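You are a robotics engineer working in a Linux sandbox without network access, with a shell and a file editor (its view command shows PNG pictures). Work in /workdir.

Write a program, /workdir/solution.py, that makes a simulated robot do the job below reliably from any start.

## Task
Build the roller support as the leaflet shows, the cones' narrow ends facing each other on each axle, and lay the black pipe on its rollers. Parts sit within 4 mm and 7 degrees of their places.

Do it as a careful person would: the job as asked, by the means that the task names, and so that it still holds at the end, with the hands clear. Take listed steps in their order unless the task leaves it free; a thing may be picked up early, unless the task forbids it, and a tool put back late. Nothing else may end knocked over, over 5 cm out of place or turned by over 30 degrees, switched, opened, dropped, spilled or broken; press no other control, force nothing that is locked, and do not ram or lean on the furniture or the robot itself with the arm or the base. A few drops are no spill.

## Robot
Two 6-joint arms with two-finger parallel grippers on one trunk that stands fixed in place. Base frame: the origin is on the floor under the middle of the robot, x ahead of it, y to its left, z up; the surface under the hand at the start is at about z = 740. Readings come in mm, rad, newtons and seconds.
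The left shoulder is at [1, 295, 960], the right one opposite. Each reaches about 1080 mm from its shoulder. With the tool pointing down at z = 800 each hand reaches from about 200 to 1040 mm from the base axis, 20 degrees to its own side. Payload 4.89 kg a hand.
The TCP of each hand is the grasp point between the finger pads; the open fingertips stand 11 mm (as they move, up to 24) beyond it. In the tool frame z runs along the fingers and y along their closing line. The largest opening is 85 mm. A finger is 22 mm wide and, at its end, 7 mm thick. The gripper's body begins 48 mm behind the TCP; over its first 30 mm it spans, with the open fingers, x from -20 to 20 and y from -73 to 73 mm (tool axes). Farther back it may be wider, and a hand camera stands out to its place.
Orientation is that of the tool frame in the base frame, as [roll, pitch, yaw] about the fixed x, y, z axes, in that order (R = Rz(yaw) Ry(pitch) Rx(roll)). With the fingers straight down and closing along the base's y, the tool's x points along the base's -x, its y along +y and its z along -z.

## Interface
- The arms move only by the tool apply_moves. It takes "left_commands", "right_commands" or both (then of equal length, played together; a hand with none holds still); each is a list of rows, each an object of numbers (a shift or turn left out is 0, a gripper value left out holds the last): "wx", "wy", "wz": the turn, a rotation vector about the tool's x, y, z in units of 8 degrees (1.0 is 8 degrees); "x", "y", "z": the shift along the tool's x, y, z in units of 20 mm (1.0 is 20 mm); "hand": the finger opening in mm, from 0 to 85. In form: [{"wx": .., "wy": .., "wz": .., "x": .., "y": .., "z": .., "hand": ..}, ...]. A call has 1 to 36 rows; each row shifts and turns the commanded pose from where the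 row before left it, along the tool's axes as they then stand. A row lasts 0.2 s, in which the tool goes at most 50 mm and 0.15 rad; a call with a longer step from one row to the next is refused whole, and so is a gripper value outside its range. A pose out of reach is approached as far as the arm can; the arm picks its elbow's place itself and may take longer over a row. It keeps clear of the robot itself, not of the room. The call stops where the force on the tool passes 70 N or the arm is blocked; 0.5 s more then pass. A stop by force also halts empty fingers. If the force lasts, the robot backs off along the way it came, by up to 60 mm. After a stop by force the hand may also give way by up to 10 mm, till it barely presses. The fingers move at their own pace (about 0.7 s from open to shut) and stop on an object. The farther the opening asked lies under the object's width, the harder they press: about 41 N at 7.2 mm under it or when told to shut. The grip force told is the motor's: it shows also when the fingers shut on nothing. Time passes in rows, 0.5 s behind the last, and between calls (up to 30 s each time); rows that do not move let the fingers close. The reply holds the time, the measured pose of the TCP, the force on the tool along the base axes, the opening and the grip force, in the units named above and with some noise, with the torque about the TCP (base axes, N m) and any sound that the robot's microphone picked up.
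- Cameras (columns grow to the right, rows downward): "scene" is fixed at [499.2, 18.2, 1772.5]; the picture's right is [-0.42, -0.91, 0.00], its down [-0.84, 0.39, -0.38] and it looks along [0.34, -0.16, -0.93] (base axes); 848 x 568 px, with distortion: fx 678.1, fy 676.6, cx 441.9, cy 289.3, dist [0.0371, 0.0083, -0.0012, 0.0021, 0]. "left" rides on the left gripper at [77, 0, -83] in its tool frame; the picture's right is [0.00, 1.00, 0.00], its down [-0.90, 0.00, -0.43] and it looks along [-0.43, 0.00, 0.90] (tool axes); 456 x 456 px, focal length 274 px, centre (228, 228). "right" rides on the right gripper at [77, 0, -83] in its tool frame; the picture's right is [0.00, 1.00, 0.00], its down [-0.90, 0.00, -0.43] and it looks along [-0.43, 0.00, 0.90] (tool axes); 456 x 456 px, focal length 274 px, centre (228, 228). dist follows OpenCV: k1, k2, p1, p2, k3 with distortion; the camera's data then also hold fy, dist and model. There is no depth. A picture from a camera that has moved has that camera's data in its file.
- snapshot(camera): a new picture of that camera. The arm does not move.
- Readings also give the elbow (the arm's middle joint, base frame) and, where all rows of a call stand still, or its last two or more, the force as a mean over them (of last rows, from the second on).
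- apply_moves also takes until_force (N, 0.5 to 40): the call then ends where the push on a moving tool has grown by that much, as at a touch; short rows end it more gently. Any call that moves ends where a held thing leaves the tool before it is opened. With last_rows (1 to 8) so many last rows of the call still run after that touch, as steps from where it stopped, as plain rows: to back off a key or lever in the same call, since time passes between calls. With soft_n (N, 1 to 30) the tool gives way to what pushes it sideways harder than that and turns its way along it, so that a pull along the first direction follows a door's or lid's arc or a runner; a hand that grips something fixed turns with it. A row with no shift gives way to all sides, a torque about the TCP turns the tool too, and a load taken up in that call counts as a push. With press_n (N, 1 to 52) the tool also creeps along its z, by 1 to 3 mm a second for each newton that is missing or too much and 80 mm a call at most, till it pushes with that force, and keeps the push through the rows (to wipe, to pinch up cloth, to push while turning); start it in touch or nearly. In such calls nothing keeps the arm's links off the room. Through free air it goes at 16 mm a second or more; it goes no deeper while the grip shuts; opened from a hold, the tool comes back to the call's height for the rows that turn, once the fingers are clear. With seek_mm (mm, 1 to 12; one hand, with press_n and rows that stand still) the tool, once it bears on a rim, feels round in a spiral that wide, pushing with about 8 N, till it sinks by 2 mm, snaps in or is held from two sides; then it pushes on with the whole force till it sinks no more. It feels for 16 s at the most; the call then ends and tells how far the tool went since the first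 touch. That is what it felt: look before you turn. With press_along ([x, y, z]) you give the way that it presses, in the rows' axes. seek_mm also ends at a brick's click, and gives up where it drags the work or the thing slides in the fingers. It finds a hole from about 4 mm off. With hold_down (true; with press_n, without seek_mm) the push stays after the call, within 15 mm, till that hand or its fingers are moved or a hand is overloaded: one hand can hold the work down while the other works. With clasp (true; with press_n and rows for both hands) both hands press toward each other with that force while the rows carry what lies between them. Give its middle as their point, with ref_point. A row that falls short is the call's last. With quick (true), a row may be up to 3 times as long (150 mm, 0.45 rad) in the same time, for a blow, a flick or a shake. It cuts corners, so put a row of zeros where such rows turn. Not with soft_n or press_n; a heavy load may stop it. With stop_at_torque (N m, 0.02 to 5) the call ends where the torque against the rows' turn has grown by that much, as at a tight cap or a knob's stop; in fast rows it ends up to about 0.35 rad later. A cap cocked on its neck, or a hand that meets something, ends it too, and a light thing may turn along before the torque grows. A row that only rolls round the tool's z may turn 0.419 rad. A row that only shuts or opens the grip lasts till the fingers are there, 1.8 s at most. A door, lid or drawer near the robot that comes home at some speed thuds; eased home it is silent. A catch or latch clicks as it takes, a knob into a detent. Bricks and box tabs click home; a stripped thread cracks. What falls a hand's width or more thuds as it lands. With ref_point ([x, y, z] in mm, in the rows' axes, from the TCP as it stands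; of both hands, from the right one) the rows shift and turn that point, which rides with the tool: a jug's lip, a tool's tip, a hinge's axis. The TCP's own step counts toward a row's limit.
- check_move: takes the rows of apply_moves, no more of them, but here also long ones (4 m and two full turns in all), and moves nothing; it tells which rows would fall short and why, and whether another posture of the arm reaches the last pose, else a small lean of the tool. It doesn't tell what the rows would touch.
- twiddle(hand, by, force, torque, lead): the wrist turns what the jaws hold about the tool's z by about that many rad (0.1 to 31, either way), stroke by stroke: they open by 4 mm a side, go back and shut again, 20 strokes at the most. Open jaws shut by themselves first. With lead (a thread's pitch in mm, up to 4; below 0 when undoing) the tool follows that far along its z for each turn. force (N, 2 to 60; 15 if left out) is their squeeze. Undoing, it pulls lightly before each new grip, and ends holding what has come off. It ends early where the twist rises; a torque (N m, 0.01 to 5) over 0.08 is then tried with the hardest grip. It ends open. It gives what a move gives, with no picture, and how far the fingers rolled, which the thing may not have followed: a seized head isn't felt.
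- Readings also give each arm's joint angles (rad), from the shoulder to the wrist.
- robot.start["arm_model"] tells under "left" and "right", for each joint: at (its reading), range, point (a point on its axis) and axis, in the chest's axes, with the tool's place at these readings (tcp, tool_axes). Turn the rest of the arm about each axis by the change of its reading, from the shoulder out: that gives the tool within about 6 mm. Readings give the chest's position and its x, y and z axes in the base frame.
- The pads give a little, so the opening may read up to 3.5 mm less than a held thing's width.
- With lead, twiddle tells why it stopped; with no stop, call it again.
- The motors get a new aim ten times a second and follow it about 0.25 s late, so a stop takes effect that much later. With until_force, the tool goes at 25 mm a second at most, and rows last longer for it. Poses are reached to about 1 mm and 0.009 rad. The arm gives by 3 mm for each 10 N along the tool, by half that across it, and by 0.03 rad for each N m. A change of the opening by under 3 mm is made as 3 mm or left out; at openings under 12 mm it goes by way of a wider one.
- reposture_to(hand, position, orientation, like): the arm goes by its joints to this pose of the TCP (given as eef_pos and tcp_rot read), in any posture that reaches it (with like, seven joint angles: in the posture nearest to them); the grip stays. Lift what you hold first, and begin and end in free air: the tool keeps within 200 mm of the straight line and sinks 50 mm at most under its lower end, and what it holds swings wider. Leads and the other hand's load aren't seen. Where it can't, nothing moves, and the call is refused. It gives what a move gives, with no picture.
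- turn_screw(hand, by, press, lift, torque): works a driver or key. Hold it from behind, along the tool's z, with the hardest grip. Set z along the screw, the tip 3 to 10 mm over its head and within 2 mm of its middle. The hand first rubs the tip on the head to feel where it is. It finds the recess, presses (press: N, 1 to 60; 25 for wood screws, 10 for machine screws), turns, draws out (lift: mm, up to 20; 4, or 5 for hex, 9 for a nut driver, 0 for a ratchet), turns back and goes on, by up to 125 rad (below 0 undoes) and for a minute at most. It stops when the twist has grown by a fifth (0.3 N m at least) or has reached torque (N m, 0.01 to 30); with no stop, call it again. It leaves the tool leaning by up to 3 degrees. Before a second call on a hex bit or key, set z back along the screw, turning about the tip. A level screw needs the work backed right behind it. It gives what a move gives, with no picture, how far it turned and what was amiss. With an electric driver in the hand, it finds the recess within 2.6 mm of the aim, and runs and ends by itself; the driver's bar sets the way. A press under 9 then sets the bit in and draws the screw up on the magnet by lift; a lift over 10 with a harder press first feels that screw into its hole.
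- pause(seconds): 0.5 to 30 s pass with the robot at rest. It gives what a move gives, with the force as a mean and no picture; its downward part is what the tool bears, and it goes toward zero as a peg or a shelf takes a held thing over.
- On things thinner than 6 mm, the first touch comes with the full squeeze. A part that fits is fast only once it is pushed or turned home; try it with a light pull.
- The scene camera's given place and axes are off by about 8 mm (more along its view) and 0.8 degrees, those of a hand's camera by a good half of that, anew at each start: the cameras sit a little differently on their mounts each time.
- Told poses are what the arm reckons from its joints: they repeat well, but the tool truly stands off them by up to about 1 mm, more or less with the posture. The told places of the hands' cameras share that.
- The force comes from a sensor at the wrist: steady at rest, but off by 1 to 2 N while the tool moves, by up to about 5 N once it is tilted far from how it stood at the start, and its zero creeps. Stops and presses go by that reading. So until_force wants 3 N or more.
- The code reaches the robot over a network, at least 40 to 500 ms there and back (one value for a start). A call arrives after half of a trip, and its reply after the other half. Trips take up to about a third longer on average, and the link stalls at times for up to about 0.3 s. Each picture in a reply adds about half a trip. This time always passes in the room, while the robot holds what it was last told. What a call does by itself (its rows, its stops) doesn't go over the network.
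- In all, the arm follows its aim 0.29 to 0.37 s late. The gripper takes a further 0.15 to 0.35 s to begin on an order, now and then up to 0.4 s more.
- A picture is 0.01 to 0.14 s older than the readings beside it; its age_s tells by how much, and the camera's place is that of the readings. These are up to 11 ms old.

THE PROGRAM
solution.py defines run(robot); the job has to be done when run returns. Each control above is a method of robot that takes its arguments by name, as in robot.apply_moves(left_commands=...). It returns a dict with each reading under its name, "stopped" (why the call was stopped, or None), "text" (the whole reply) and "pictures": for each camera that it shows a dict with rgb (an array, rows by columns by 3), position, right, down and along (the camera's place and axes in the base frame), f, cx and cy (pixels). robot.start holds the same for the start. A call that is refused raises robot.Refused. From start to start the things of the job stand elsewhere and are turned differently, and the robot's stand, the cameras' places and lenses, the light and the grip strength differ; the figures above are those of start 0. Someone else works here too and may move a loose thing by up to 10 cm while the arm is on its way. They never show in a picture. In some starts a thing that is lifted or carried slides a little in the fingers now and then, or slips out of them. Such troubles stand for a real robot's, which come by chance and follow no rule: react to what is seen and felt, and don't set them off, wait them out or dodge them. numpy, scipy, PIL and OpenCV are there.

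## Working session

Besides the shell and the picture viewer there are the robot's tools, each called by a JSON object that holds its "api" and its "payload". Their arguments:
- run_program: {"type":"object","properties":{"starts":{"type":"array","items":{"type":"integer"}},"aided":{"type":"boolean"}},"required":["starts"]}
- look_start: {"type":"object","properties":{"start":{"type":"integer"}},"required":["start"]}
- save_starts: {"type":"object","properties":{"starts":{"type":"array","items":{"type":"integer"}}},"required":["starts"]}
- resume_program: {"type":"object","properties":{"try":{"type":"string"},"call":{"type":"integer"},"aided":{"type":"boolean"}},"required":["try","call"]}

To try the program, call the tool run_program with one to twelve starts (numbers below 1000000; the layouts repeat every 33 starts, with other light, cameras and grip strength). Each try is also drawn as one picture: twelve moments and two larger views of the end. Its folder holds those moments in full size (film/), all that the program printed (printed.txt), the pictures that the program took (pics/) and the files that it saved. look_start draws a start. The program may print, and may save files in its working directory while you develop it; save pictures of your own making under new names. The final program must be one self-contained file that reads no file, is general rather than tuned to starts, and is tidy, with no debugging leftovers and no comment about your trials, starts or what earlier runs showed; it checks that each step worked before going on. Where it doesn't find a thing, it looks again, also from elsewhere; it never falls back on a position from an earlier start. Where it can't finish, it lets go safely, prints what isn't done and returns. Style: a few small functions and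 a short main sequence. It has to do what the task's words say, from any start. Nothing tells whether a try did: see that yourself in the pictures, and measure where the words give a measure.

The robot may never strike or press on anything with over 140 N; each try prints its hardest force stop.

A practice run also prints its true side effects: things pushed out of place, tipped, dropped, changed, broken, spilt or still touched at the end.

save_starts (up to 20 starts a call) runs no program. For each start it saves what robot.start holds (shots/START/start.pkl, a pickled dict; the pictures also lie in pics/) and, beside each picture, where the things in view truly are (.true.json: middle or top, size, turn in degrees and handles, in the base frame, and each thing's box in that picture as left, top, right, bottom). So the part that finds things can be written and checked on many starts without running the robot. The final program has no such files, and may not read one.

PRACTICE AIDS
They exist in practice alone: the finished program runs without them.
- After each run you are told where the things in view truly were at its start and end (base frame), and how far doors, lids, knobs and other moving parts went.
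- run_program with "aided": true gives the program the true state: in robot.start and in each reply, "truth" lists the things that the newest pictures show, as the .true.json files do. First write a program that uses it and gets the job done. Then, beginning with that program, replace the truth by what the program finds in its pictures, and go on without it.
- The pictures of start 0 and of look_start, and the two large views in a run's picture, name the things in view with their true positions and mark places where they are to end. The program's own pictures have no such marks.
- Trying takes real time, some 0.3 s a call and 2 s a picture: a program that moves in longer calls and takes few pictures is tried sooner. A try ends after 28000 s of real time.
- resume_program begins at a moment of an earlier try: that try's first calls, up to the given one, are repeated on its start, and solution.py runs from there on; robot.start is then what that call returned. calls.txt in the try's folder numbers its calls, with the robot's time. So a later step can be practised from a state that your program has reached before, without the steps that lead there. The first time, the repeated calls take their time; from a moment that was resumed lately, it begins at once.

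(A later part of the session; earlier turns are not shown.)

View /workdir/w/m0.png

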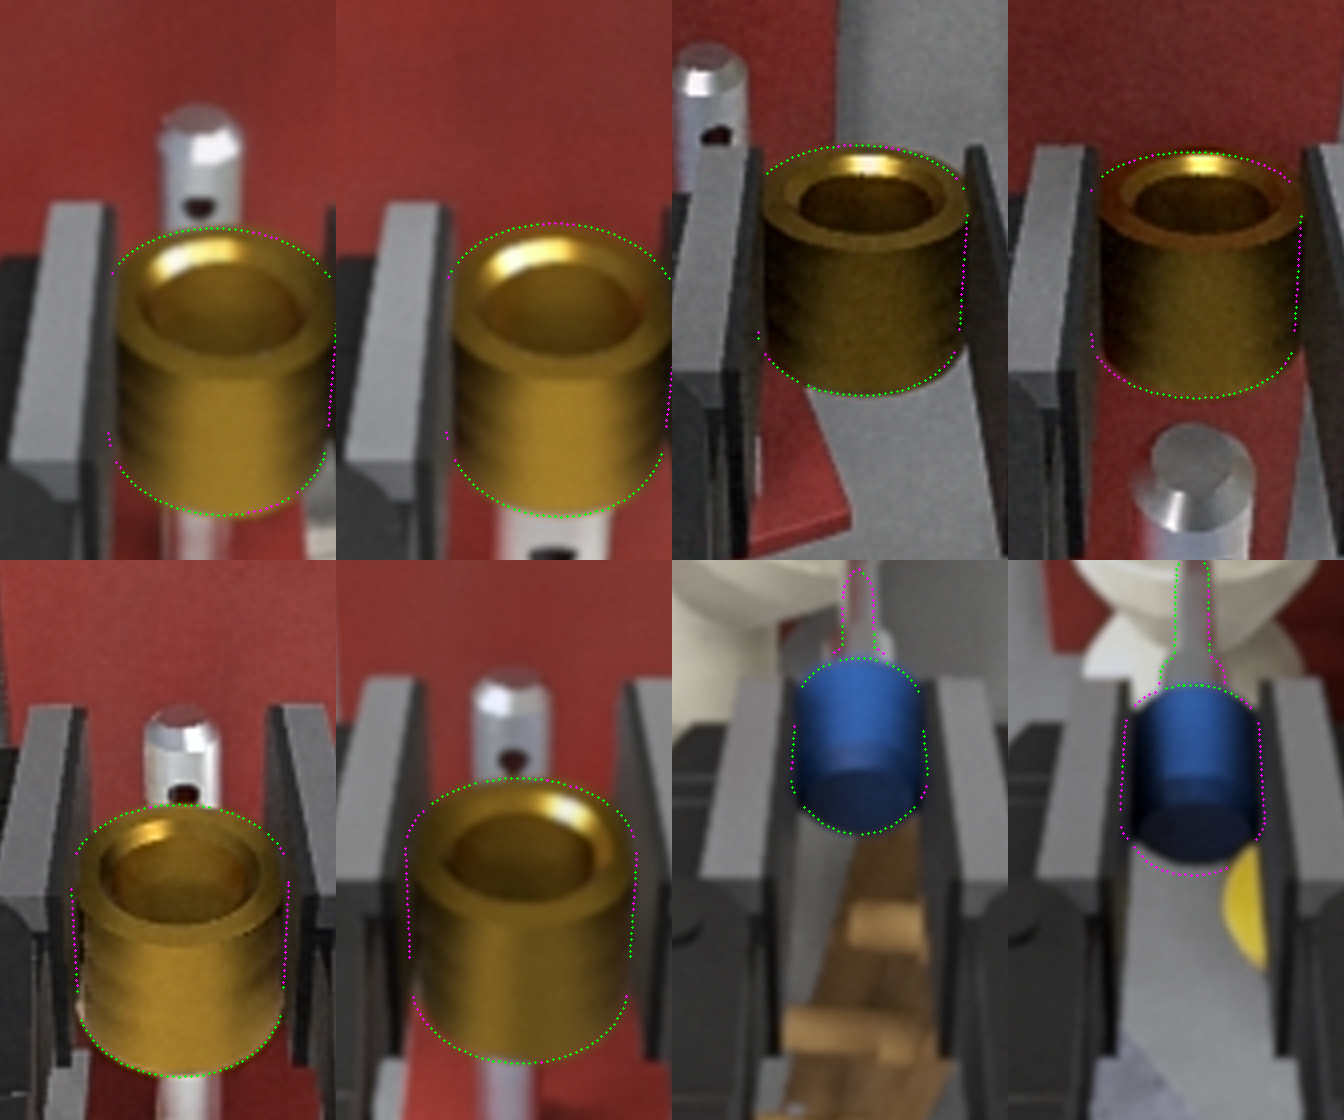

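```bash
cd /workdir/s; ls -la; cat mk.sh; cat a_geom.py b_models.py
```

```text
total 160
drwxr-xr-x 3 agent agent  4096 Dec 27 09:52 .
drwxr-xr-x 8 agent agent  4096 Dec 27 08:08 ..
-rw-r--r-- 1 agent agent  3015 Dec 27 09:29 a_geom.py
-rw-r--r-- 1 agent agent  9142 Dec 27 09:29 b_models.py
-rw-r--r-- 1 agent agent 17116 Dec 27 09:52 c_vision.py
-rw-r--r-- 1 agent agent  1553 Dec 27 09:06 chk.py
-rw-r--r-- 1 agent agent 10143 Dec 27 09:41 d_plan.py
-rw-r--r-- 1 agent agent  3078 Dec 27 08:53 dev.py
-rw-r--r-- 1 agent agent  2719 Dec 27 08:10 dimfit.py
-rw-r--r-- 1 agent agent  2992 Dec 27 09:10 e_arm.py
-rw-r--r-- 1 agent agent 12004 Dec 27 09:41 f_job.py
-rw-r--r-- 1 agent agent   349 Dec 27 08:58 hv.py
-rwxr-xr-x 1 agent agent   227 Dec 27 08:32 mk.sh
drwxr-xr-x 2 agent agent  4096 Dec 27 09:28 old
-rw-r--r-- 1 agent agent   367 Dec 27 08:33 pv.py
-rw-r--r-- 1 agent agent   864 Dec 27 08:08 t1.py
-rw-r--r-- 1 agent agent  1282 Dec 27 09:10 t10.py
-rw-r--r-- 1 agent agent   990 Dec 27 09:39 t11.py
-rw-r--r-- 1 agent agent   759 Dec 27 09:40 t12.py
-rw-r--r-- 1 agent agent  1188 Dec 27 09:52 t13.py
-rw-r--r-- 1 agent agent  4075 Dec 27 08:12 t2.py
-rw-r--r-- 1 agent agent  1306 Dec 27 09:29 t3.py
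-rw-r--r-- 1 agent agent    96 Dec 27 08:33 t4.py
-rw-r--r-- 1 agent agent   332 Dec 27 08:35 t5.py
-rw-r--r-- 1 agent agent  1199 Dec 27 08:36 t6.py
-rw-r--r-- 1 agent agent  1656 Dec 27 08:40 t7.py
-rw-r--r-- 1 agent agent   863 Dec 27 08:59 t8.py
-rw-r--r-- 1 agent agent   952 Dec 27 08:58 t9.py
-rw-r--r-- 1 agent agent  4804 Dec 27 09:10 wrap.py
#!/bin/sh
cd /workdir/s; cat a_*.py b_*.py c_*.py d_*.py e_*.py f_*.py > ../solution.py; [ "$1" = final ] || cat wrap.py >> ../solution.py; python3 -c "import ast;ast.parse(open('../solution.py').read())"; wc -l ../solution.py
"""Build the roller support and lay the pipe on its rollers.

Every thing is modelled as a few convex solids. The same models are fitted to the hand
cameras' pictures and used to choose grips and paths. Lengths are in mm, angles in degrees,
and a pose is a 4 x 4 matrix in the base frame.
"""
from collections import namedtuple
from functools import cache, partial
from itertools import product

import cv2
import numpy as np
from scipy.linalg import block_diag
from scipy.ndimage import gaussian_filter1d
from scipy.spatial import ConvexHull
from scipy.spatial.transform import Rotation

X, Y, Z = np.eye(3)
TABLE = 740


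class Trouble(Exception):
    """A step did not work."""


class Missing(Trouble):
    """A thing is not where it was."""

    def __init__(self, thing):
        super().__init__(f'the {thing.kind} is not where it was')
        self.thing = thing


# ---------------------------------------------------------------- poses

def shift(*place):
    pose = np.eye(4)
    pose[:3, 3] = np.hstack(place)
    return pose


def turn(axis, degrees=1):
    pose = np.eye(4)
    pose[:3, :3] = Rotation.from_rotvec(np.multiply(axis, degrees), degrees=True).as_matrix()
    return pose


def apply(pose, points):
    return points @ pose[:3, :3].T + pose[:3, 3]


def unit(vectors):
    return vectors / np.maximum(np.linalg.norm(vectors, axis=-1, keepdims=True), 1e-9)


def offset(pose, other):
    """The shift and the rotation vector that lead from pose to other, in pose's axes."""
    step = inv(pose) @ other
    return step[:3, 3], Rotation.from_matrix(step[:3, :3]).as_rotvec(degrees=True)


inv, norm = np.linalg.inv, np.linalg.norm
DOWN = turn(Y, 180)


# ---------------------------------------------------------------- shapes

class Solid:
    """A convex body of one paint."""
    BEVELS = unit(np.array([d for d in product((-1, 0, 1), repeat=3) if any(d)]))

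    def __init__(self, paint, corners):
        self.paint, self.corners = paint, np.array(corners, float)
        faces = ConvexHull(self.corners).equations[:, :3]
        self.normals = np.unique(np.vstack([faces, self.BEVELS]).round(5), axis=0)
        self.limits = (self.corners @ self.normals.T).max(0)
        self.low, self.high = self.corners.min(0), self.corners.max(0)

    def hit(self, origin, rays):
        """How far each ray runs before it enters the body."""
        slope = rays @ self.normals.T
        reach = (self.limits - self.normals @ origin) / np.where(slope == 0, 1e-9, slope)
        enter = np.where(slope < 0, reach, -np.inf).max(1)
        leave = np.where(slope < 0, np.inf, reach).min(1)
        return np.where((0 < enter) & (enter < leave), enter, np.inf)


def box(paint, xs, ys, zs):
    return Solid(paint, list(product(xs, ys, zs)))


def lathe(paint, profile, y=0, z=0):
    """A turned body along x; its profile is pairs of x and radius."""
    angles = np.arange(32) * np.pi / 16
    return Solid(paint, [(x, y + r * np.cos(a), z + r * np.sin(a)) for x, r in profile for a in angles])


AXLE_Y, AXLE_Z, AXLE_END, PIN_HOLE = (-50, 50), 55, -121.5, -109
PEG_Y, PEG_Z = {'sleeve': (-387, -183, 183, 387), 'cone': (-325, -245, 245, 325)}, 55
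HALF_LENGTH, SAG = {'sleeve': 9, 'cone': 15}, .6
REVERSIBLE = ('sleeve', 'pipe')
RESTING_TILTS = {'sleeve': [0 * Y, 90 * Y], 'cone': [90 * Y, -90 * Y, -29 * Y], 'pin': [0 * Y, -90 * Y],
                 'cheek': [0 * Y, 90 * X, 90 * Y, -90 * Y]}


def bench_shape():
    """The racks, the pin block and the pipe's cradle, from the table top midway between the racks."""
    solids = []
    for side in (-1, 1):
        solids += [box('wood', (12.5, 24.5), (side * 165, side * 405), (6, 66)),
                   box('wood', (-11.3, 28.3), (side * 150.2, side * 419.8), (0, 6))]
    solids += [box('wood', (-236.3, -116.7), (368.2, 411.8), (0, 6)), box('wood', (-221.3, -131.7), (376, 404), (6, 34)),
               box('wood', (-211, -151), (-349.8, -190.2), (0, 6))]
    for kind, places in PEG_Y.items():
        end = -2 * HALF_LENGTH[kind] - 2
        for y in places:
            solids += [lathe('wood', [(0, 6.5), (end + 2, 6.5), (end, 4.5)], y, PEG_Z),
                       lathe('wood', [(0, 9.5), (12.5, 9.5)], y, PEG_Z)]
    return solids


SHAPES = {
    'bench': bench_shape(),
    'room': [box('table', (-290, 240), (-505, 457), (-40, 0)), box('paper', (-200, 400), (495, 900), (-700, 1200)),
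             box('paper', (-1200, 400), (-700, -508), (-700, 1200)), box('paper', (246, 400), (-700, 900), (-700, 1200)),
             Solid('paper', [(x, y, z) for x, z in ((52, 0), (204, 255), (240, 0)) for y in (-217, 217)])],
    'chair': [box('red', (-158.8, 11), (-90, 90), (0, 10)), box('red', (0, 8), (-75, 75), (10, 69))]
             + [lathe('steel', [(0, 6.5), (AXLE_END + 3, 6.5), (AXLE_END, 3.5)], y, AXLE_Z) for y in AXLE_Y],
    'sleeve': [lathe('brass', [(-9, 12), (9, 12)])],
    'cone': [lathe('cream', [(-15, 14), (5, 25), (15, 25)])],
    'cheek': [box('red', (-75, 75), (-3, 3), (-45, 14)), box('red', (-75, 75), (3, 31), (-45, -40))],
    'pin': [lathe('blue', [(-24.5, 6), (-21.5, 8), (-8.5, 8)]), lathe('mirror', [(-8.5, 4), (.5, 4)]),
            lathe('mirror', [(.5, 2.2), (20, 2.2), (24.5, 1)])],
    'pipe': [lathe('yellow', [(end * 88, 24.4), (end * 100.2, 24.4)]) for end in (-1, 1)]
            + [lathe('black', [(-88, 23.8), (88, 23.8)])],
}


class Thing:
    """A part, or a place for one. It rides on its holder; a shift by way (holder's axes) frees it from there."""

    def __init__(self, kind, local, holder=None, way=(0, 0, 0), solids=None):
        self.kind, self.local, self.holder, self.way = kind, local, holder, np.array(way, float)
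        self.solids = solids or SHAPES[kind]
        self.corners = np.vstack([solid.corners for solid in self.solids])

    @property
    def pose(self):
        return self.holder.pose @ self.local if self.holder else self.local

    @property
    def way_out(self):
        return self.holder.pose[:3, :3] @ self.way if self.holder else self.way

    def settle(self, pose, holder=None, way=(0, 0, 0)):
        self.local, self.holder, self.way = inv(holder.pose) @ pose if holder else pose, holder, np.array(way, float)


def resting_poses(kind, step):
    """The ways that a thing can lie on the table, with the middle of its first solid over the origin."""
    thing = Thing(kind, None)
    for tilt in RESTING_TILTS.get(kind, [0 * Y]):
        upright = abs(tilt[1]) == 90 and kind != 'cheek'
        yaws = range(-8, 9, 2) if kind == 'bench' else range(0, 180 if kind in REVERSIBLE else 360, step)
        for yaw in [0] if upright else yaws:
            pose = turn(Z, yaw) @ turn(tilt) @ shift(-thing.solids[0].corners.mean(0))
            yield shift(0, 0, TABLE - apply(pose, thing.corners)[:, 2].min()) @ pose


def on_peg(bench, kind, peg_kind, y, flip=0):
    place = shift(-HALF_LENGTH[kind], y, PEG_Z - SAG) @ turn(Z, flip)
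    return Thing(kind, place, bench, (-2 * HALF_LENGTH[peg_kind] - 7, 0, 0))


def stock(bench):
    """The parts in their holders."""
    return ([on_peg(bench, kind, kind, y) for kind, places in PEG_Y.items() for y in places]
            + [Thing('pin', shift(x, 390, 34.5) @ turn(Y, 90), bench, (0, 0, 30)) for x in (-206.5, -146.5)]
            + [Thing('pipe', shift(-181, -270, 29.5) @ turn(Z, 90), bench)])


def leaflet(chair):
    """The parts' places on the chair, in the leaflet's order."""
    seats = []
    for kind, x, flip in (('sleeve', -9, 0), ('cone', -33, 0), ('cone', -63, 180), ('sleeve', -87, 0)):
        way = (AXLE_END - 5 - HALF_LENGTH[kind] - x, 0, 0)
        seats += [Thing(kind, shift(x, y, AXLE_Z) @ turn(Z, flip), chair, way) for y in AXLE_Y]
    seats.append(Thing('cheek', shift(-99, 0, AXLE_Z + .7) @ turn(Z, 90), chair, (AXLE_END - 8 + 99, 0, 0)))
    seats += [Thing('pin', shift(PIN_HOLE, y, AXLE_Z + 7) @ turn(Y, 90), chair, (0, 0, 29)) for y in AXLE_Y]
    seats.append(Thing('pipe', shift(-48, 0, AXLE_Z + 40.7) @ turn(Z, 90), chair, (0, 0, 12)))
    return seats


# ---------------------------------------------------------------- the hand's and the arm's shape

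def fingertip(opening):
    """How far the fingertips stand beyond the TCP."""
    return 24 - 13 * (opening / 85) ** 3


def finger_sections(opening):
    """Rows of z, half width in x, inner y and outer y, from the body to the tip."""
    tip, half = fingertip(opening), opening / 2
    return np.array([(-80, 20, 0, 73), (-58, 20, 0, 62 + half / 4), (-57, 20, 12 + half / 4, 61 + half / 4),
                     (tip - 43, 15, half + 1, half + 29), (tip - 37, 13, half, half + 13),
                     (tip - 6, 11, half, half + 12.5), (tip, 11, half, half + 7)])


def hand_shape(opening):
    rows = finger_sections(opening)
    return [Solid('hand', [(s * (x + 1), side * y, z) for z, x, *ys in rows[i:i + 2] for y in ys for s in (-1, 1)])
            for i in (0, 2, 3, 4, 5) for side in (-1, 1)]


def hand_points(poses, opening):
    """Points on the fingers' edges at each tool pose."""
    rows = finger_sections(opening)
    heights = np.r_[-80:rows[3, 0]:9, np.linspace(rows[3, 0], rows[5, 0], 10), rows[6, 0]]
    sections = np.transpose([np.interp(heights, rows[:, 0], column) for column in rows.T])
    points = [(s * x, side * y, z, 1) for z, x, inner, outer in sections for side in (-1, 1)
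              for s, y in ((-1, inner), (-1, outer), (0, outer), (1, outer), (1, inner))]
    return np.array(points) @ poses[..., :3, :].swapaxes(-1, -2)


def limbs(side, poses):
    """For tool poses: balls (x, y, z, radius) that cover the forearm, the wrist and the camera,
    the reach to spare, and the angle of the last joint."""
    place, x, z = poses[..., :3, 3], poses[..., :3, 0], poses[..., :3, 2]
    base, flange = np.array([60, 420 * side, 960]), place - 242 * z
    east, north = (flange - base)[..., 0], (flange - base)[..., 1]
    heading = np.arctan2(north, east) + side * np.arcsin(134 / np.maximum(np.hypot(east, north), 135))
    out = np.cos(heading)[..., None] * X + np.sin(heading)[..., None] * Y
    across = np.cross(Z, out)
    pivot = unit(np.cross(z, across))
    knuckle = flange - 100 * pivot
    wrist = knuckle + 127 * side * across
    far, high = ((wrist - base) * out).sum(-1), (wrist - base)[..., 2]
    span = np.hypot(far, high)
    rise = np.arctan2(high, far) + np.arccos(np.clip((425 ** 2 - 392 ** 2 + span ** 2) / (850 * span), -1, 1))
    elbow = base + 425 * (np.cos(rise)[..., None] * out + np.sin(rise)[..., None] * Z) - 7 * side * across
    links = [(elbow + 24 * side * across, wrist + 24 * side * across, 50, 11), (wrist, knuckle - 20 * pivot, 44, 4),
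             (knuckle, flange - 20 * z, 44, 3), (flange, place - 105 * z, 42, 4),
             (place + 85 * x - 95 * z, place + 40 * x - 130 * z, 25, 3), (place - 44 * x - 100 * z,) * 2 + (26, 1)]
    balls = [np.concatenate([a + (b - a) * t, np.full_like(a[..., :1], radius)], -1)
             for a, b, radius, count in links for t in np.linspace(0, 1, count)]
    roll = np.degrees(np.arctan2((np.cross(x, pivot) * z).sum(-1), -(pivot * x).sum(-1)))
    return np.stack(balls, -2), 817 - span, roll


def gap(points, things, radius=0, within=6):
    """The least distance from things to each set of points, or of balls round them."""
    columns = np.ascontiguousarray(points.reshape(-1, 3).T)
    radius = np.broadcast_to(radius, points.shape[:-1]).ravel()
    least, margin = np.full(len(radius), float(within)), radius.max(initial=0) + within

    def near(columns, corners):
        low, high = corners.min(0)[:, None] - margin, corners.max(0)[:, None] + margin
        return np.flatnonzero(((columns > low) & (columns < high)).all(0))

    for thing in things:
        rough = near(columns, apply(thing.pose, thing.corners))
        local = thing.pose[:3, :3].T @ (columns[:, rough] - thing.pose[:3, 3:])
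        for solid in thing.solids:
            close = near(local, solid.corners)
            distance = (solid.normals @ local[:, close] - solid.limits[:, None]).max(0) - radius[rough[close]]
            least[rough[close]] = np.minimum(least[rough[close]], distance)
    return least.reshape(points.shape[:-1]).min(-1)
```

```bash
cd /workdir/s; cat c_vision.py
```

```text
# ---------------------------------------------------------------- seeing

PAINTS = {'table': (140, 140, 140), 'paper': (200, 200, 200), 'mirror': (170, 170, 170), 'hand': (30, 30, 30),
          'steel': (170, 170, 170), 'black': (55, 55, 58), 'red': (140, 45, 42), 'brass': (165, 120, 30),
          'yellow': (210, 175, 35), 'wood': (120, 85, 45), 'blue': (50, 90, 165), 'cream': (185, 177, 157)}
PAINT = {name: number for number, name in enumerate(PAINTS)}
COLOURS = np.array(list(PAINTS.values()), float)


def hue(colours, grey=140):
    """Which of a few distinct paints each colour shows, beside a table as bright as grey."""
    r, g, b = np.moveaxis(colours, -1, 0)
    light, yellow = colours.max(-1) / grey, (g - b) / np.maximum(r - b, 1)
    full = np.ptp(colours, axis=-1) / (colours.max(-1) + 10)
    tests = {'hand': light < .3, 'blue': (full > .3) & (b > r), 'red': (full > .3) & (yellow < .27), 'brass': full > .6,
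             'wood': full > .3, 'cream': (light > 1.5) | (light > .9) & (r - b > .08 * grey) & (yellow > .4)}
    return np.select(list(tests.values()), [PAINT[name] for name in tests], PAINT['table'])


def whiteness(pictures):
    """The colour cast of a camera, from the grey table in its pictures."""
    rgb = np.vstack([cv2.blur(picture['rgb'], (5, 5))[:260:4, ::4].reshape(-1, 3) for picture in pictures]) + 1.
    rgb = rgb[(rgb.min(1) > 45) & (rgb.max(1) < 245) & (rgb.min(1) > .6 * rgb.max(1))]
    return np.median(rgb / rgb.mean(1, keepdims=True), 0)


def contrast(front, back):
    """The mix of R, G and B in which the front paint stands out, whatever the shading."""
    step = COLOURS[front] - COLOURS[back]
    hue = step - step.mean(-1, keepdims=True)
    stark = (front == PAINT['black']) & (back == PAINT['table']) | (front == PAINT['cream']) & (back == PAINT['hand'])
    stark |= front == PAINT['mirror']
    return unit(hue) * (norm(hue, axis=-1) > 15)[:, None] + .3 * unit(step) * stark[:, None]


class View:
    """One picture of a hand's camera."""

    def __init__(self, arm, picture):
        self.arm, self.focal = arm, picture['f']
        self.rgb = (picture['rgb'] / arm.white).astype(np.float32)
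        self.centre = np.array([picture['cx'], picture['cy']]) - .5
        self.told = shift(picture['position'])
        self.told[:3, :3] = np.transpose([picture['right'], picture['down'], picture['along']])
        self.hand = Thing('hand', arm.pose, solids=hand_shape(arm.opening))

    @property
    def camera(self):
        return self.told @ self.arm.mount

    def project(self, points):
        local = apply(inv(self.camera), points)
        return local[..., :2] / np.maximum(local[..., 2:], 1) * self.focal + self.centre

    def rays(self, pixels):
        return unit(np.c_[(pixels - self.centre) / self.focal, np.ones(len(pixels))] @ self.camera[:3, :3].T)

    def inside(self, pixels):
        return ((pixels > 2) & (pixels < 2 * self.centre - 2)).all(-1)

    def cast(self, things, pixels):
        """The paint that the models show at each pixel, and how far away it is."""
        rays, paint = self.rays(pixels), np.zeros(len(pixels), int)
        depth = np.full(len(pixels), np.inf)
        for thing in things + [self.hand]:
            eye, local = apply(inv(thing.pose), self.camera[:3, 3]), rays @ thing.pose[:3, :3]
            for solid in thing.solids:
                middle, size = (solid.low + solid.high) / 2 - eye, norm(solid.high - solid.low) / 2
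                near = np.flatnonzero(middle @ middle - (local @ middle) ** 2 < size ** 2)
                reach = solid.hit(eye, local[near])
                first = reach < depth[near]
                paint[near[first]], depth[near[first]] = PAINT[solid.paint], reach[first]
        return paint, depth

    def outline(self, thing, things):
        """Visible points on a thing's outline, their outward ways in the picture, and the paints on both sides."""
        rows = [np.zeros((0, 6))]
        for solid in thing.solids:
            corners = apply(thing.pose, solid.corners)
            if solid.paint in ('table', 'paper') or apply(inv(self.camera), corners)[:, 2].min() < 15:
                continue
            pixels = self.project(corners)
            ring = cv2.convexHull(pixels.astype(np.float32), returnPoints=False)[:, 0]
            ring = np.r_[ring, ring[0]]
            sides = np.diff(pixels[ring], axis=0)
            ends = np.r_[0, np.cumsum(norm(sides, axis=1))]
            along = np.arange(.5, ends[-1], np.clip(ends[-1] / 150, 1.5, 5))
            points = np.transpose([np.interp(along, ends, values) for values in corners[ring].T])
            outward = unit(sides[np.searchsorted(ends, along) - 1, ::-1] * (1, -1))
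            rows.append(np.c_[points, outward, np.full(len(along), PAINT[solid.paint])])
        rows = np.vstack(rows)
        rows = rows[self.inside(self.project(rows[:, :3]))]
        points, outward, front = rows[:, :3], rows[:, 3:5], rows[:, 5].astype(int)
        probes = self.project(points) + np.array([-2, -.3, .3, 2])[:, None, None] * outward
        paint, depth = (found.reshape(4, -1) for found in self.cast(things, probes.reshape(-1, 2)))
        seen = (paint[0] == front) & (paint[1] == front) & (paint[2] == paint[3])
        seen &= depth[1:3].min(0) > norm(points - self.camera[:3, 3], axis=1) - 25
        seen &= contrast(front, paint[3]).any(1)
        return points[seen], outward[seen], front[seen], paint[3, seen]

    def edges(self, points, outward, front, back, reach):
        """How many pixels outward of each outline point the picture's edge lies, and how clear it is."""
        steps = np.arange(-reach - 3, reach + 3.1, .5)
        line = (self.project(points)[:, None] + steps[:, None] * outward[:, None]).astype(np.float32)
        colours = cv2.remap(self.rgb, line, None, cv2.INTER_LINEAR, borderMode=cv2.BORDER_REPLICATE)
        fall = -2 * gaussian_filter1d(np.einsum('nsc,nc->ns', colours, contrast(front, back)), 2, order=1)
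        fall = np.where((front == PAINT['mirror'])[:, None], abs(fall), fall)
        best = fall[:, 6:-6].argmax(1) + 6
        before, peak, after = (fall[np.arange(len(best)), best + i] for i in (-1, 0, 1))
        error = steps[best] + .25 * (before - after) / np.minimum(before - 2 * peak + after, -1e-6)
        found = (peak >= np.maximum(before, after)) & (peak > 1.5)
        return np.where(found, error, reach), found * np.minimum(peak / 6, 1)

    def pull(self, points, outward, frame):
        """Pixels that outline points move outward for each mm and degree that a frame moves."""
        local = apply(inv(self.camera), points)
        grade = np.c_[outward, -(outward * local[:, :2]).sum(1) / local[:, 2]] * self.focal / local[:, 2:]
        grade = grade @ self.camera[:3, :3].T @ frame[:3, :3]
        return np.c_[grade, np.radians(np.cross(apply(inv(frame), points), grade))]


def nudge(step):
    return shift(step[:3]) @ turn(step[3:6])


def play(thing, level, height=0, tilt=0, yaw=0):
    """Freedom for a thing to shift and turn along the room's axes."""
    return block_diag(thing.pose[:3, :3].T * (level, level, height), thing.pose[:3, :3].T * (tilt, tilt, yaw))


def slack(thing, wide):
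    """Freedom for a thing to slide along its way out of its holder."""
    along = unit(thing.pose[:3, :3].T @ thing.way_out)
    return block_diag(4 * np.outer(along, along) + np.eye(3) * (2 if wide else .3), np.eye(3) * (5 if wide else .5))


def fit(views, things, free, reach, calibrate=False):
    """Move things onto the pictures' edges, and with calibrate the camera's mount too.

    For each thing to be moved, free holds six likely motions in its own axes; what it holds goes along.
    Returns for each the share of its outline that the pictures confirm.
    """
    arm, moving = views[0].arm, list(free)
    measured = [thing for thing in things if thing in free or thing.holder in free]
    starts, mount = [thing.local for thing in moving], arm.mount
    motions = block_diag(*free.values(), np.diag([6, 6, 6, 1, 1, 1]) * calibrate, .3 * np.eye(len(PAINTS)))
    state, size = np.zeros(len(motions)), 6 * len(moving) + 6
    for reach in (reach, reach, max(reach / 2, 3), max(reach / 4, 3), 3):
        rows = [np.zeros((0, len(motions) + 4))]
        for view, (number, thing) in product(views, enumerate(measured)):
            points, outward, front, back = view.outline(thing, things)
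            if len(points):
                error, weight = view.edges(points, outward, front, back, reach)
                grade = np.hstack([view.pull(points, outward, other.pose) if other in (thing, thing.holder)
                                   else np.zeros((len(points), 6)) for other in moving]
                                  + [-view.pull(points, outward, view.camera), np.eye(len(PAINTS))[front]]) @ motions
                slack = np.maximum(1, .7 * view.focal / norm(points - view.camera[:3, 3], axis=1))
                rows.append(np.c_[grade, error + grade[:, :size] @ state[:size], weight, slack, [number] * len(points)])
        rows = np.vstack(rows)
        grade, (error, weight, slack, owner) = rows[:, :-4], rows[:, -4:].T
        for spread in np.geomspace(reach, reach / 5, 6):
            trust = weight / (1 + ((error - grade @ state) / spread) ** 2) ** 2 / (2 * spread) ** 2
            state = np.linalg.solve(grade.T * trust @ grade + np.eye(len(state)), grade.T * trust @ error)
        steps = motions @ state
        for number, thing in enumerate(moving):
            thing.local = starts[number] @ nudge(steps[6 * number:])
        arm.mount = mount @ nudge(steps[size - 6:])
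    good = (weight > 0) & (abs(error - grade @ state) < slack)
    return {thing: good[owner == number].sum() / ((owner == number).sum() + 10) for number, thing in enumerate(measured)}


def load_in_view(view, part, things):
    """The pose in the hand that a picture gives for a held part, which may have slid down and turned."""
    before, results = part.local, []
    down = unit(-view.hand.pose[2, :3] * (1, 0, 1))
    for slide, twist in product((0, 6, 12, 18, 24), (0, -11, 11)):
        part.local = shift(slide * down) @ turn(Y, twist) @ before
        axes = part.local[:3, :3].T
        free = block_diag(axes @ np.c_[5 * down, Y, np.cross(down, Y)], axes * (0, 5, 0))
        share = fit([view], things, {part: free}, 8)[part]
        way, twist = offset(before, part.local)
        results.append((share - .03 * min(norm(way), 5) - .008 * norm(twist), part.local))
        if results[0][0] > .55:
            break
    part.local, found = before, max(results, key=lambda result: result[0])[1]
    return shift(0, before[1, 3] - found[1, 3], 0) @ found


class Patches:
    """A picture's coarse hues, beside those that the known things explain."""
    STEP = 3

    def __init__(self, view, known):
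        colours = cv2.blur(view.rgb, (3, 3))[::self.STEP, ::self.STEP]
        pixels = np.argwhere(colours[..., 0] >= 0)[:, ::-1] * self.STEP
        paint, self.depth = (found.reshape(colours.shape[:2]) for found in view.cast(known, pixels))
        self.view, self.seen = view, hue(colours, np.median(colours[paint == PAINT['table']]))
        expected = hue(COLOURS)[paint]
        self.news = (expected != self.seen) & (paint != PAINT['paper']) & (self.seen != PAINT['hand'])
        self.news &= (expected != PAINT['brass']) | (self.seen != PAINT['wood'])

    def fits(self, wanted, cell=...):
        """Whether pixels show a hue that nothing else explains; brass in the shade looks like wood."""
        seen = self.seen[cell]
        return self.news[cell] & ((seen == wanted) | (seen == PAINT['wood']) & (wanted == PAINT['brass']))

    def places(self, wanted, height):
        """The spots on the floor under such pixels, if they lie at that height."""
        rays = self.view.rays(np.argwhere(self.fits(wanted))[:, ::-1] * self.STEP)
        rays, eye = rays[rays[:, 2] < -.4], self.view.camera[:3, 3]
        return (eye + rays * (height - eye[2]) / rays[:, 2:]) * (1, 1, 0)

    def agreement(self, points, wanted):
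        pixels = self.view.project(points)
        inside = self.view.inside(pixels)
        cell = tuple(np.moveaxis(np.round(pixels[..., ::-1] * inside[..., None] / self.STEP).astype(int), -1, 0))
        visible = inside & (norm(points - self.view.camera[:3, 3], axis=-1) < self.depth[cell] + 10)
        wrong = (self.seen[cell] != wanted) & (self.seen[cell] != PAINT['hand'])
        return (visible * np.where(self.fits(wanted, cell), 1, -.7 * wrong)).mean(-1)




class Search:
    """The search for one thing in a set of pictures."""
    Find = namedtuple('Find', 'share pose holder way')

    def __init__(self, views, thing, things):
        self.views, self.thing, self.things = views, thing, things
        self.others = [other for other in things if thing not in (other, other.holder)]
        self.finds, self.dice = [self.Find(0, thing.pose, thing.holder, thing.way)], np.random.default_rng(0)
        solids = [(np.eye(4), solid) for solid in thing.solids[:4] if np.ptp(PAINTS[solid.paint]) > 20]
        solids += [(part.local, part.solids[0]) for part in things if part.holder is thing and part.kind != 'room']
        count = 80 // len(solids)
        self.points = np.vstack([self.dice.dirichlet(np.full(len(solid.corners), 2 / len(solid.corners)), count)
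                                 @ apply(local, solid.corners) for local, solid in solids])
        self.hues = np.repeat(hue(COLOURS[[PAINT[solid.paint] for _, solid in solids]]), count)
        self.patches = [Patches(view, self.others) for view in views]

    @property
    def best(self):
        return max(self.finds, key=lambda find: find.share)

    def agreement(self, points):
        return sum(seen.agreement(points, self.hues) for seen in self.patches)

    def guesses(self, rises, count):
        """Resting poses, lifted by the rises, at which the pictures show the thing's paint; the best first."""
        found, chosen = [], []
        for pose, rise in product(resting_poses(self.thing.kind, 10 * len(rises)), rises):
            level = apply(pose, self.thing.solids[0].corners.mean(0))[2] + rise
            places = np.vstack([seen.places(self.hues[0], level) for seen in self.patches])
            places = np.unique(np.round(places / 5), axis=0) * 5 + rise * Z
            for chair in (other for other in self.others if other.kind == 'chair' and not rise):
                base, local = chair.solids[0], apply(inv(chair.pose), places)
                places[((local > base.low) & (local < base.high))[:, :2].all(1), 2] = base.high[2]
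            if len(places):
                score = self.agreement(places[:, None] + apply(pose, self.points))
                found.append((score.max(), shift(places[score.argmax()]) @ pose))
        for score, pose in sorted(found, key=lambda guess: -guess[0]):
            if score > .25 and all(norm(way) > 20 or norm(twist) > 25 for way, twist in (offset(pose, old) for old in chosen)):
                chosen.append(pose)
        return chosen[:count]

    def tumbled(self, pose):
        """A nearby pose, at any tilt, that covers more of the thing's paint."""
        for spread in (1, 1, .6, .4):
            steps = self.dice.normal(size=(150, 6)) * spread * (6, 6, 6, 12, 12, 12)
            poses = np.array([pose] + [pose @ nudge(step) for step in steps])
            pose = poses[self.agreement(self.points @ poses[:, :3, :3].swapaxes(1, 2) + poses[:, None, :3, 3]).argmax()]
        return pose

    def attempt(self, pose, holder=None, way=(0, 0, 0), height=0, tilt=0):
        thing = self.thing
        thing.settle(pose, holder, way)
        for _ in range(2 if tilt else 1):
            free = slack(thing, True) if holder else play(thing, 15, height, tilt, 10)
            share = fit(self.views, self.things, {thing: free}, 12)[thing]
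        points = apply(thing.pose, np.vstack([thing.corners, thing.solids[0].corners.mean(0)]))
        if gap(points, [other for other in self.others if other is not holder]) > -4:
            self.finds.append(self.Find(share - .08 * bool(tilt), thing.pose, holder, thing.way))

    def run(self, spots=()):
        """Put the thing where the pictures show it best, be that on the way to one of the spots; returns how sure that is."""
        kind = self.thing.kind
        self.attempt(*self.best[1:])
        for spot, share in product(spots, (0, .2, .4, .6)):
            self.attempt(shift(share * spot.way_out) @ spot.pose, spot.holder, (1 - share) * spot.way)
        for pose in self.guesses([0], 6 if kind in ('bench', 'chair') else 14):
            self.attempt(pose, height=5 * (kind == 'bench'))
        if kind == 'chair':
            for pose in [self.best.pose @ shift(x, 0, 0) @ turn(Z, 180) for x in (-175, -150, -125)]:
                self.attempt(pose)
        elif kind != 'bench' and self.best.share < .7:
            for pose in [self.best.pose] + [self.tumbled(pose) for pose in self.guesses([5, 30, 60], 8)]:
                self.attempt(pose, height=15, tilt=15)
        self.thing.settle(*self.best[1:])
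        return self.best.share
```

```bash
cd /workdir/s; cat d_plan.py
```

```text
# ---------------------------------------------------------------- choosing grips and paths

# A way to hold a part: the width between the pads, the opening to come and go with, the half length and the middle
# of the line that the pads hold, and the turn from the part's axes that puts x along that line and y across the pads.
Hold = namedtuple('Hold', 'width opening half middle turn', defaults=[(0, 0, 0), (0, 0, 0)])
HOLDS = {'sleeve': [Hold(24, 31, 9), Hold(18, 25, 0, turn=(0, 0, 90))],
         'cone': [Hold(50, 58, 5, (10, 0, 0)), Hold(30, 38, 0, turn=(0, 0, 90))],
         'cheek': [Hold(6, 20, 9, (x, 0, 0)) for x in (0, -30, 30, -60, 60)]
                  + [Hold(5, 19, 9, (x, 24, -42.5), (-90, 0, 0)) for x in (0, -60, 60)],
         'pin': [Hold(16, 24, 6.5, (-15, 0, 0))],
         'pipe': [Hold(48, 62, 9, (x, 0, 0)) for x in (0, -50, 50)]}
CRUISE, BACK = TABLE + 105, 45
Move = namedtuple('Move', 'cost arm hold grip part pick seat')


@cache
def grips(kind, hold):
    """Tool poses in the part's frame, and how poorly each holds."""
    line, tip, poses, costs = np.linspace(-1, 1, 9)[:, None] * hold.half * X, fingertip(hold.width), [], []
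    flips = (0,) if kind in REVERSIBLE else (0, 180)
    pitches = np.arange(-90, 91, 7.5) if hold.half else [0]
    for flip, pitch, aside, depth in product(flips, pitches, (-8.5, -6, -3, 0, 3, 6, 8.5), (4, 7, 11, 15, 20, 26)):
        grip = turn(Y, pitch) @ turn(Z, flip) @ DOWN @ shift(aside, 0, depth - tip)
        x, _, z = apply(inv(grip), line).T
        cover = np.clip(np.minimum(11 - abs(x), tip - z) / 3, 0, 1).mean()
        if cover > .28:
            poses.append(shift(hold.middle) @ turn(hold.turn) @ grip)
            costs.append(3 * (1 - cover) + .01 * abs(aside) + 4.5 * (1 - depth / 26) ** 2 + 2 * (hold != HOLDS[kind][0]))
    return np.array(poses), np.array(costs)


@cache
def symmetries(kind):
    """The turns that leave a part as it is."""
    spins = [0] if kind == 'cheek' else range(0, 360, 15 if kind == 'pin' else 6)
    flips = (0, 180) if kind in REVERSIBLE else (0,)
    return np.array([turn(X, spin) @ turn(Z, flip) for spin in spins for flip in flips])


def leaning(poses):
    lean = np.degrees(np.arccos(np.clip(-poses[..., 2, 2], -1, 1)))
    return np.where(lean < 58, (lean / 30) ** 2, np.inf)


def strain(side, poses, room):
    """How awkward tool poses are for an arm; infinite where it can't take them or would touch the room."""
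    balls, spare, roll = limbs(side, poses)
    able = (spare > 5) & (abs(roll) < 168)
    clear = np.zeros(able.shape)
    clear[able] = gap(balls[able][..., :3], [room], balls[able][..., 3], 20)
    cost = leaning(poses) + (np.maximum(60 - spare, 0) / 45) ** 2 + (roll / 170) ** 8 / 2 + ((20 - clear) / 11) ** 2
    return np.where(able & (clear > 4), cost, np.inf)


def access(arm, spot, hold, tools, things, margin=1.2):
    """The cost of taking or leaving a part at a spot with each of these tool poses; infinite where it can't be done.

    The empty hand comes and goes along its fingers; so does the loaded one where the spot has no way of its own.
    """
    back, guided = -BACK * tools[:, :3, 2], spot.way.any()
    out = np.broadcast_to(spot.way_out, back.shape) if guided else back
    others, clear = [thing for thing in things if thing is not spot], np.full(len(tools), 6.)
    cost = np.zeros(len(tools))
    for (share, rise), loaded in product(((0, 0), (1, 0), (1, 60), (.3, 0), (.65, 0), (1, 20), (1, 40)), (False, True)):
        able = (cost < np.inf) & (clear > margin)
        poses, away = tools[able].copy(), share * (out if loaded else back)[able] + rise * Z
        poses[:, :3, 3] += away
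        if share in (0, 1) and rise in (0, 60):
            cost[able] = np.maximum(cost[able], strain(arm.side, poses, arm.room))
        balls = limbs(arm.side, poses)[0]
        gaps = [clear[able], gap(hand_points(poses, hold.width if loaded else hold.opening), others),
                gap(balls[..., :3], others, balls[..., 3], 12) / 2]
        if loaded and share and not guided:
            gaps.append(gap(apply(spot.pose, spot.corners) + away[:, None], others) + 2)
        clear[able] = np.min(gaps, 0)
    for failed in arm.failures:
        cost += 5 * np.exp(-norm((tools - failed) / (.3, .3, .3, 20), axis=(1, 2)) ** 2)
    return np.where(clear > margin, cost + ((6 - clear) / 3.5) ** 2, np.inf)


class Options:
    """The costs of one arm's and one hold's grips (rows) and turns (columns) at a spot, worked out as far as needed.

    The cheek, where it stands free, may also be pinched askew; the pads then set it straight.
    """

    def __init__(self, things, arm, hold, spot):
        self.things, self.arm, self.hold, self.spot = things, arm, hold, spot
        self.grips, self.turns = grips(spot.kind, hold)[0], symmetries(spot.kind)
        self.askew = np.zeros(len(self.turns))
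        if spot.kind == 'cheek' and not spot.holder and not any(hold.turn):
            tilts = np.array([0, -8, 8, -15, 15, -19, 19, -23, 23])
            self.turns, self.askew = np.array([turn(X, tilt) for tilt in tilts]), abs(tilts) / 10
        self.cost = leaning(spot.pose @ self.turns @ self.grips[:, None])
        self.unknown, self.least = self.cost.copy(), self.cost.min(1)

    def work_out(self, limits):
        rows, columns = due = np.nonzero(self.unknown <= limits[:, None])
        if len(rows):
            tools = self.spot.pose @ self.turns[columns] @ self.grips[rows]
            self.cost[due] = access(self.arm, self.spot, self.hold, tools, self.things) + self.askew[columns]
            self.unknown[due], self.least = np.inf, self.cost.min(1)


def best_move(options, arms, parts, seats, limit):
    """The easiest way within a limit for one hand to bring one of the parts to one of the seats, or None."""
    moves = []
    for arm, hold in product(arms, HOLDS[parts[0].kind]):
        poses, poorly = grips(parts[0].kind, hold)
        ends = [[options(arm, hold, spot) for spot in spots] for spots in (parts, seats)]
        for near, far in (ends, ends[::-1]):
            rest = poorly + np.min([end.least for end in far], 0)
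            for end in near:
                end.work_out(limit - rest)
        total = rest + np.min([end.least for end in near], 0)
        row = total.argmin()
        if total[row] <= limit:
            source, target = (min(group, key=lambda end: end.least[row]) for group in ends)
            moves.append(Move(total[row], arm, hold, poses[row], source.spot, source.turns[source.cost[row].argmin()], target.spot))
    return min(moves, key=lambda move: move.cost, default=None)


def next_move(arms, parts, seat, stopovers, things):
    """The first move of the shortest chain of easy moves that brings one of the parts to the seat."""
    options = cache(partial(Options, things))
    for most in (8.5, 12, 20):
        goals, spots = [seat], stopovers
        while goals:
            for limit in np.geomspace(.5, most, 8):
                if move := best_move(options, arms, parts, goals, limit):
                    return move
            goals = [spot for spot in spots if any(best_move(options, arms, [spot], goals, most / n) for n in (4, 2, 1))]
            spots = [spot for spot in spots if spot not in goals]
    raise Trouble(f'no hand can bring a {seat.kind}')


def best_drop(arm, seat, things):
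    """The turn of a seat at which an arm leaves its load most easily, the way it holds it now, or None."""
    turns, others = symmetries(seat.kind), [thing for thing in things if thing is not arm.load]
    costs = access(arm, seat, arm.hold, seat.pose @ turns @ inv(arm.load.local), others, 0)
    return turns[costs.argmin()] if costs.min() < np.inf else None


def pointing(place, along):
    """A tool pose with the fingers along a downward direction."""
    axis = np.cross(-Z, unit(along))
    return shift(place) @ turn(unit(axis), np.degrees(np.arcsin(norm(axis)))) @ DOWN


def rolled(side, pose, roll):
    """The pose turned about the fingers till the last joint stands at roll."""
    return pose @ turn(Z, roll - limbs(side, pose)[2])


def raised(pose, load):
    """The pose lifted till the hand and its load clear all that stands on the table."""
    points = np.vstack([hand_points(pose, 40), apply(pose, np.array([[110, 0, -95]]))]
                       + ([apply(pose @ load.local, load.corners)] if load else []))
    return shift(0, 0, max(CRUISE - points[:, 2].min(), 0)) @ pose


def sweep(side, start, goal):
    """Poses from start to goal that don't take the last joint past its stop."""
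    rolls = limbs(side, np.array([start, goal]))[2]
    (place, along), (way, swing) = start[:3, [3, 2]].T, (goal - start)[:3, [3, 2]].T
    count = int(max(norm(way) / 42, norm(swing) / .09, abs(rolls[1] - rolls[0]) / 6.5)) + 1
    return [rolled(side, pointing(place + t * way, along + t * swing), np.interp(t, (0, 1), rolls))
            for t in np.linspace(0, 1, count + 1)[1:]]


def route(arm, goal, room):
    """A path over the things on the table that keeps the arm off the room."""
    side, start, end = arm.side, raised(arm.aim, arm.load), raised(goal, arm.load)
    hub = pointing((640, room.pose[1, 3] + 200 * side, CRUISE + 60), -Z)
    detour = [rolled(side, hub, roll) for roll in limbs(side, np.array([start, end]))[2]]
    paths = []
    for stops in ([start, end], [start, *detour, end]):
        path = np.array([raised(pose, arm.load) for a, b in zip(stops, stops[1:]) for pose in sweep(side, a, b)])
        costs = strain(side, path, room)
        paths.append((costs.max() - costs[[0, -1]].max().clip(max=50) + len(stops) / 4, [start, *path, goal]))
    return min(paths, key=lambda found: found[0])


def viewpoint(side, target, distance, roll, room):
    """An easy tool pose that points at the target, with the last joint near roll."""
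    leans = product(np.arange(-.8, .9, .2), repeat=2)
    poses = [pointing(target, (x, y, -1)) @ shift(0, 0, -distance) for x, y in leans]
    poses = np.array([rolled(side, pose, roll) for pose in poses])
    costs = strain(side, poses, room)
    return poses[costs.argmin()] if costs.min() < np.inf else None
```

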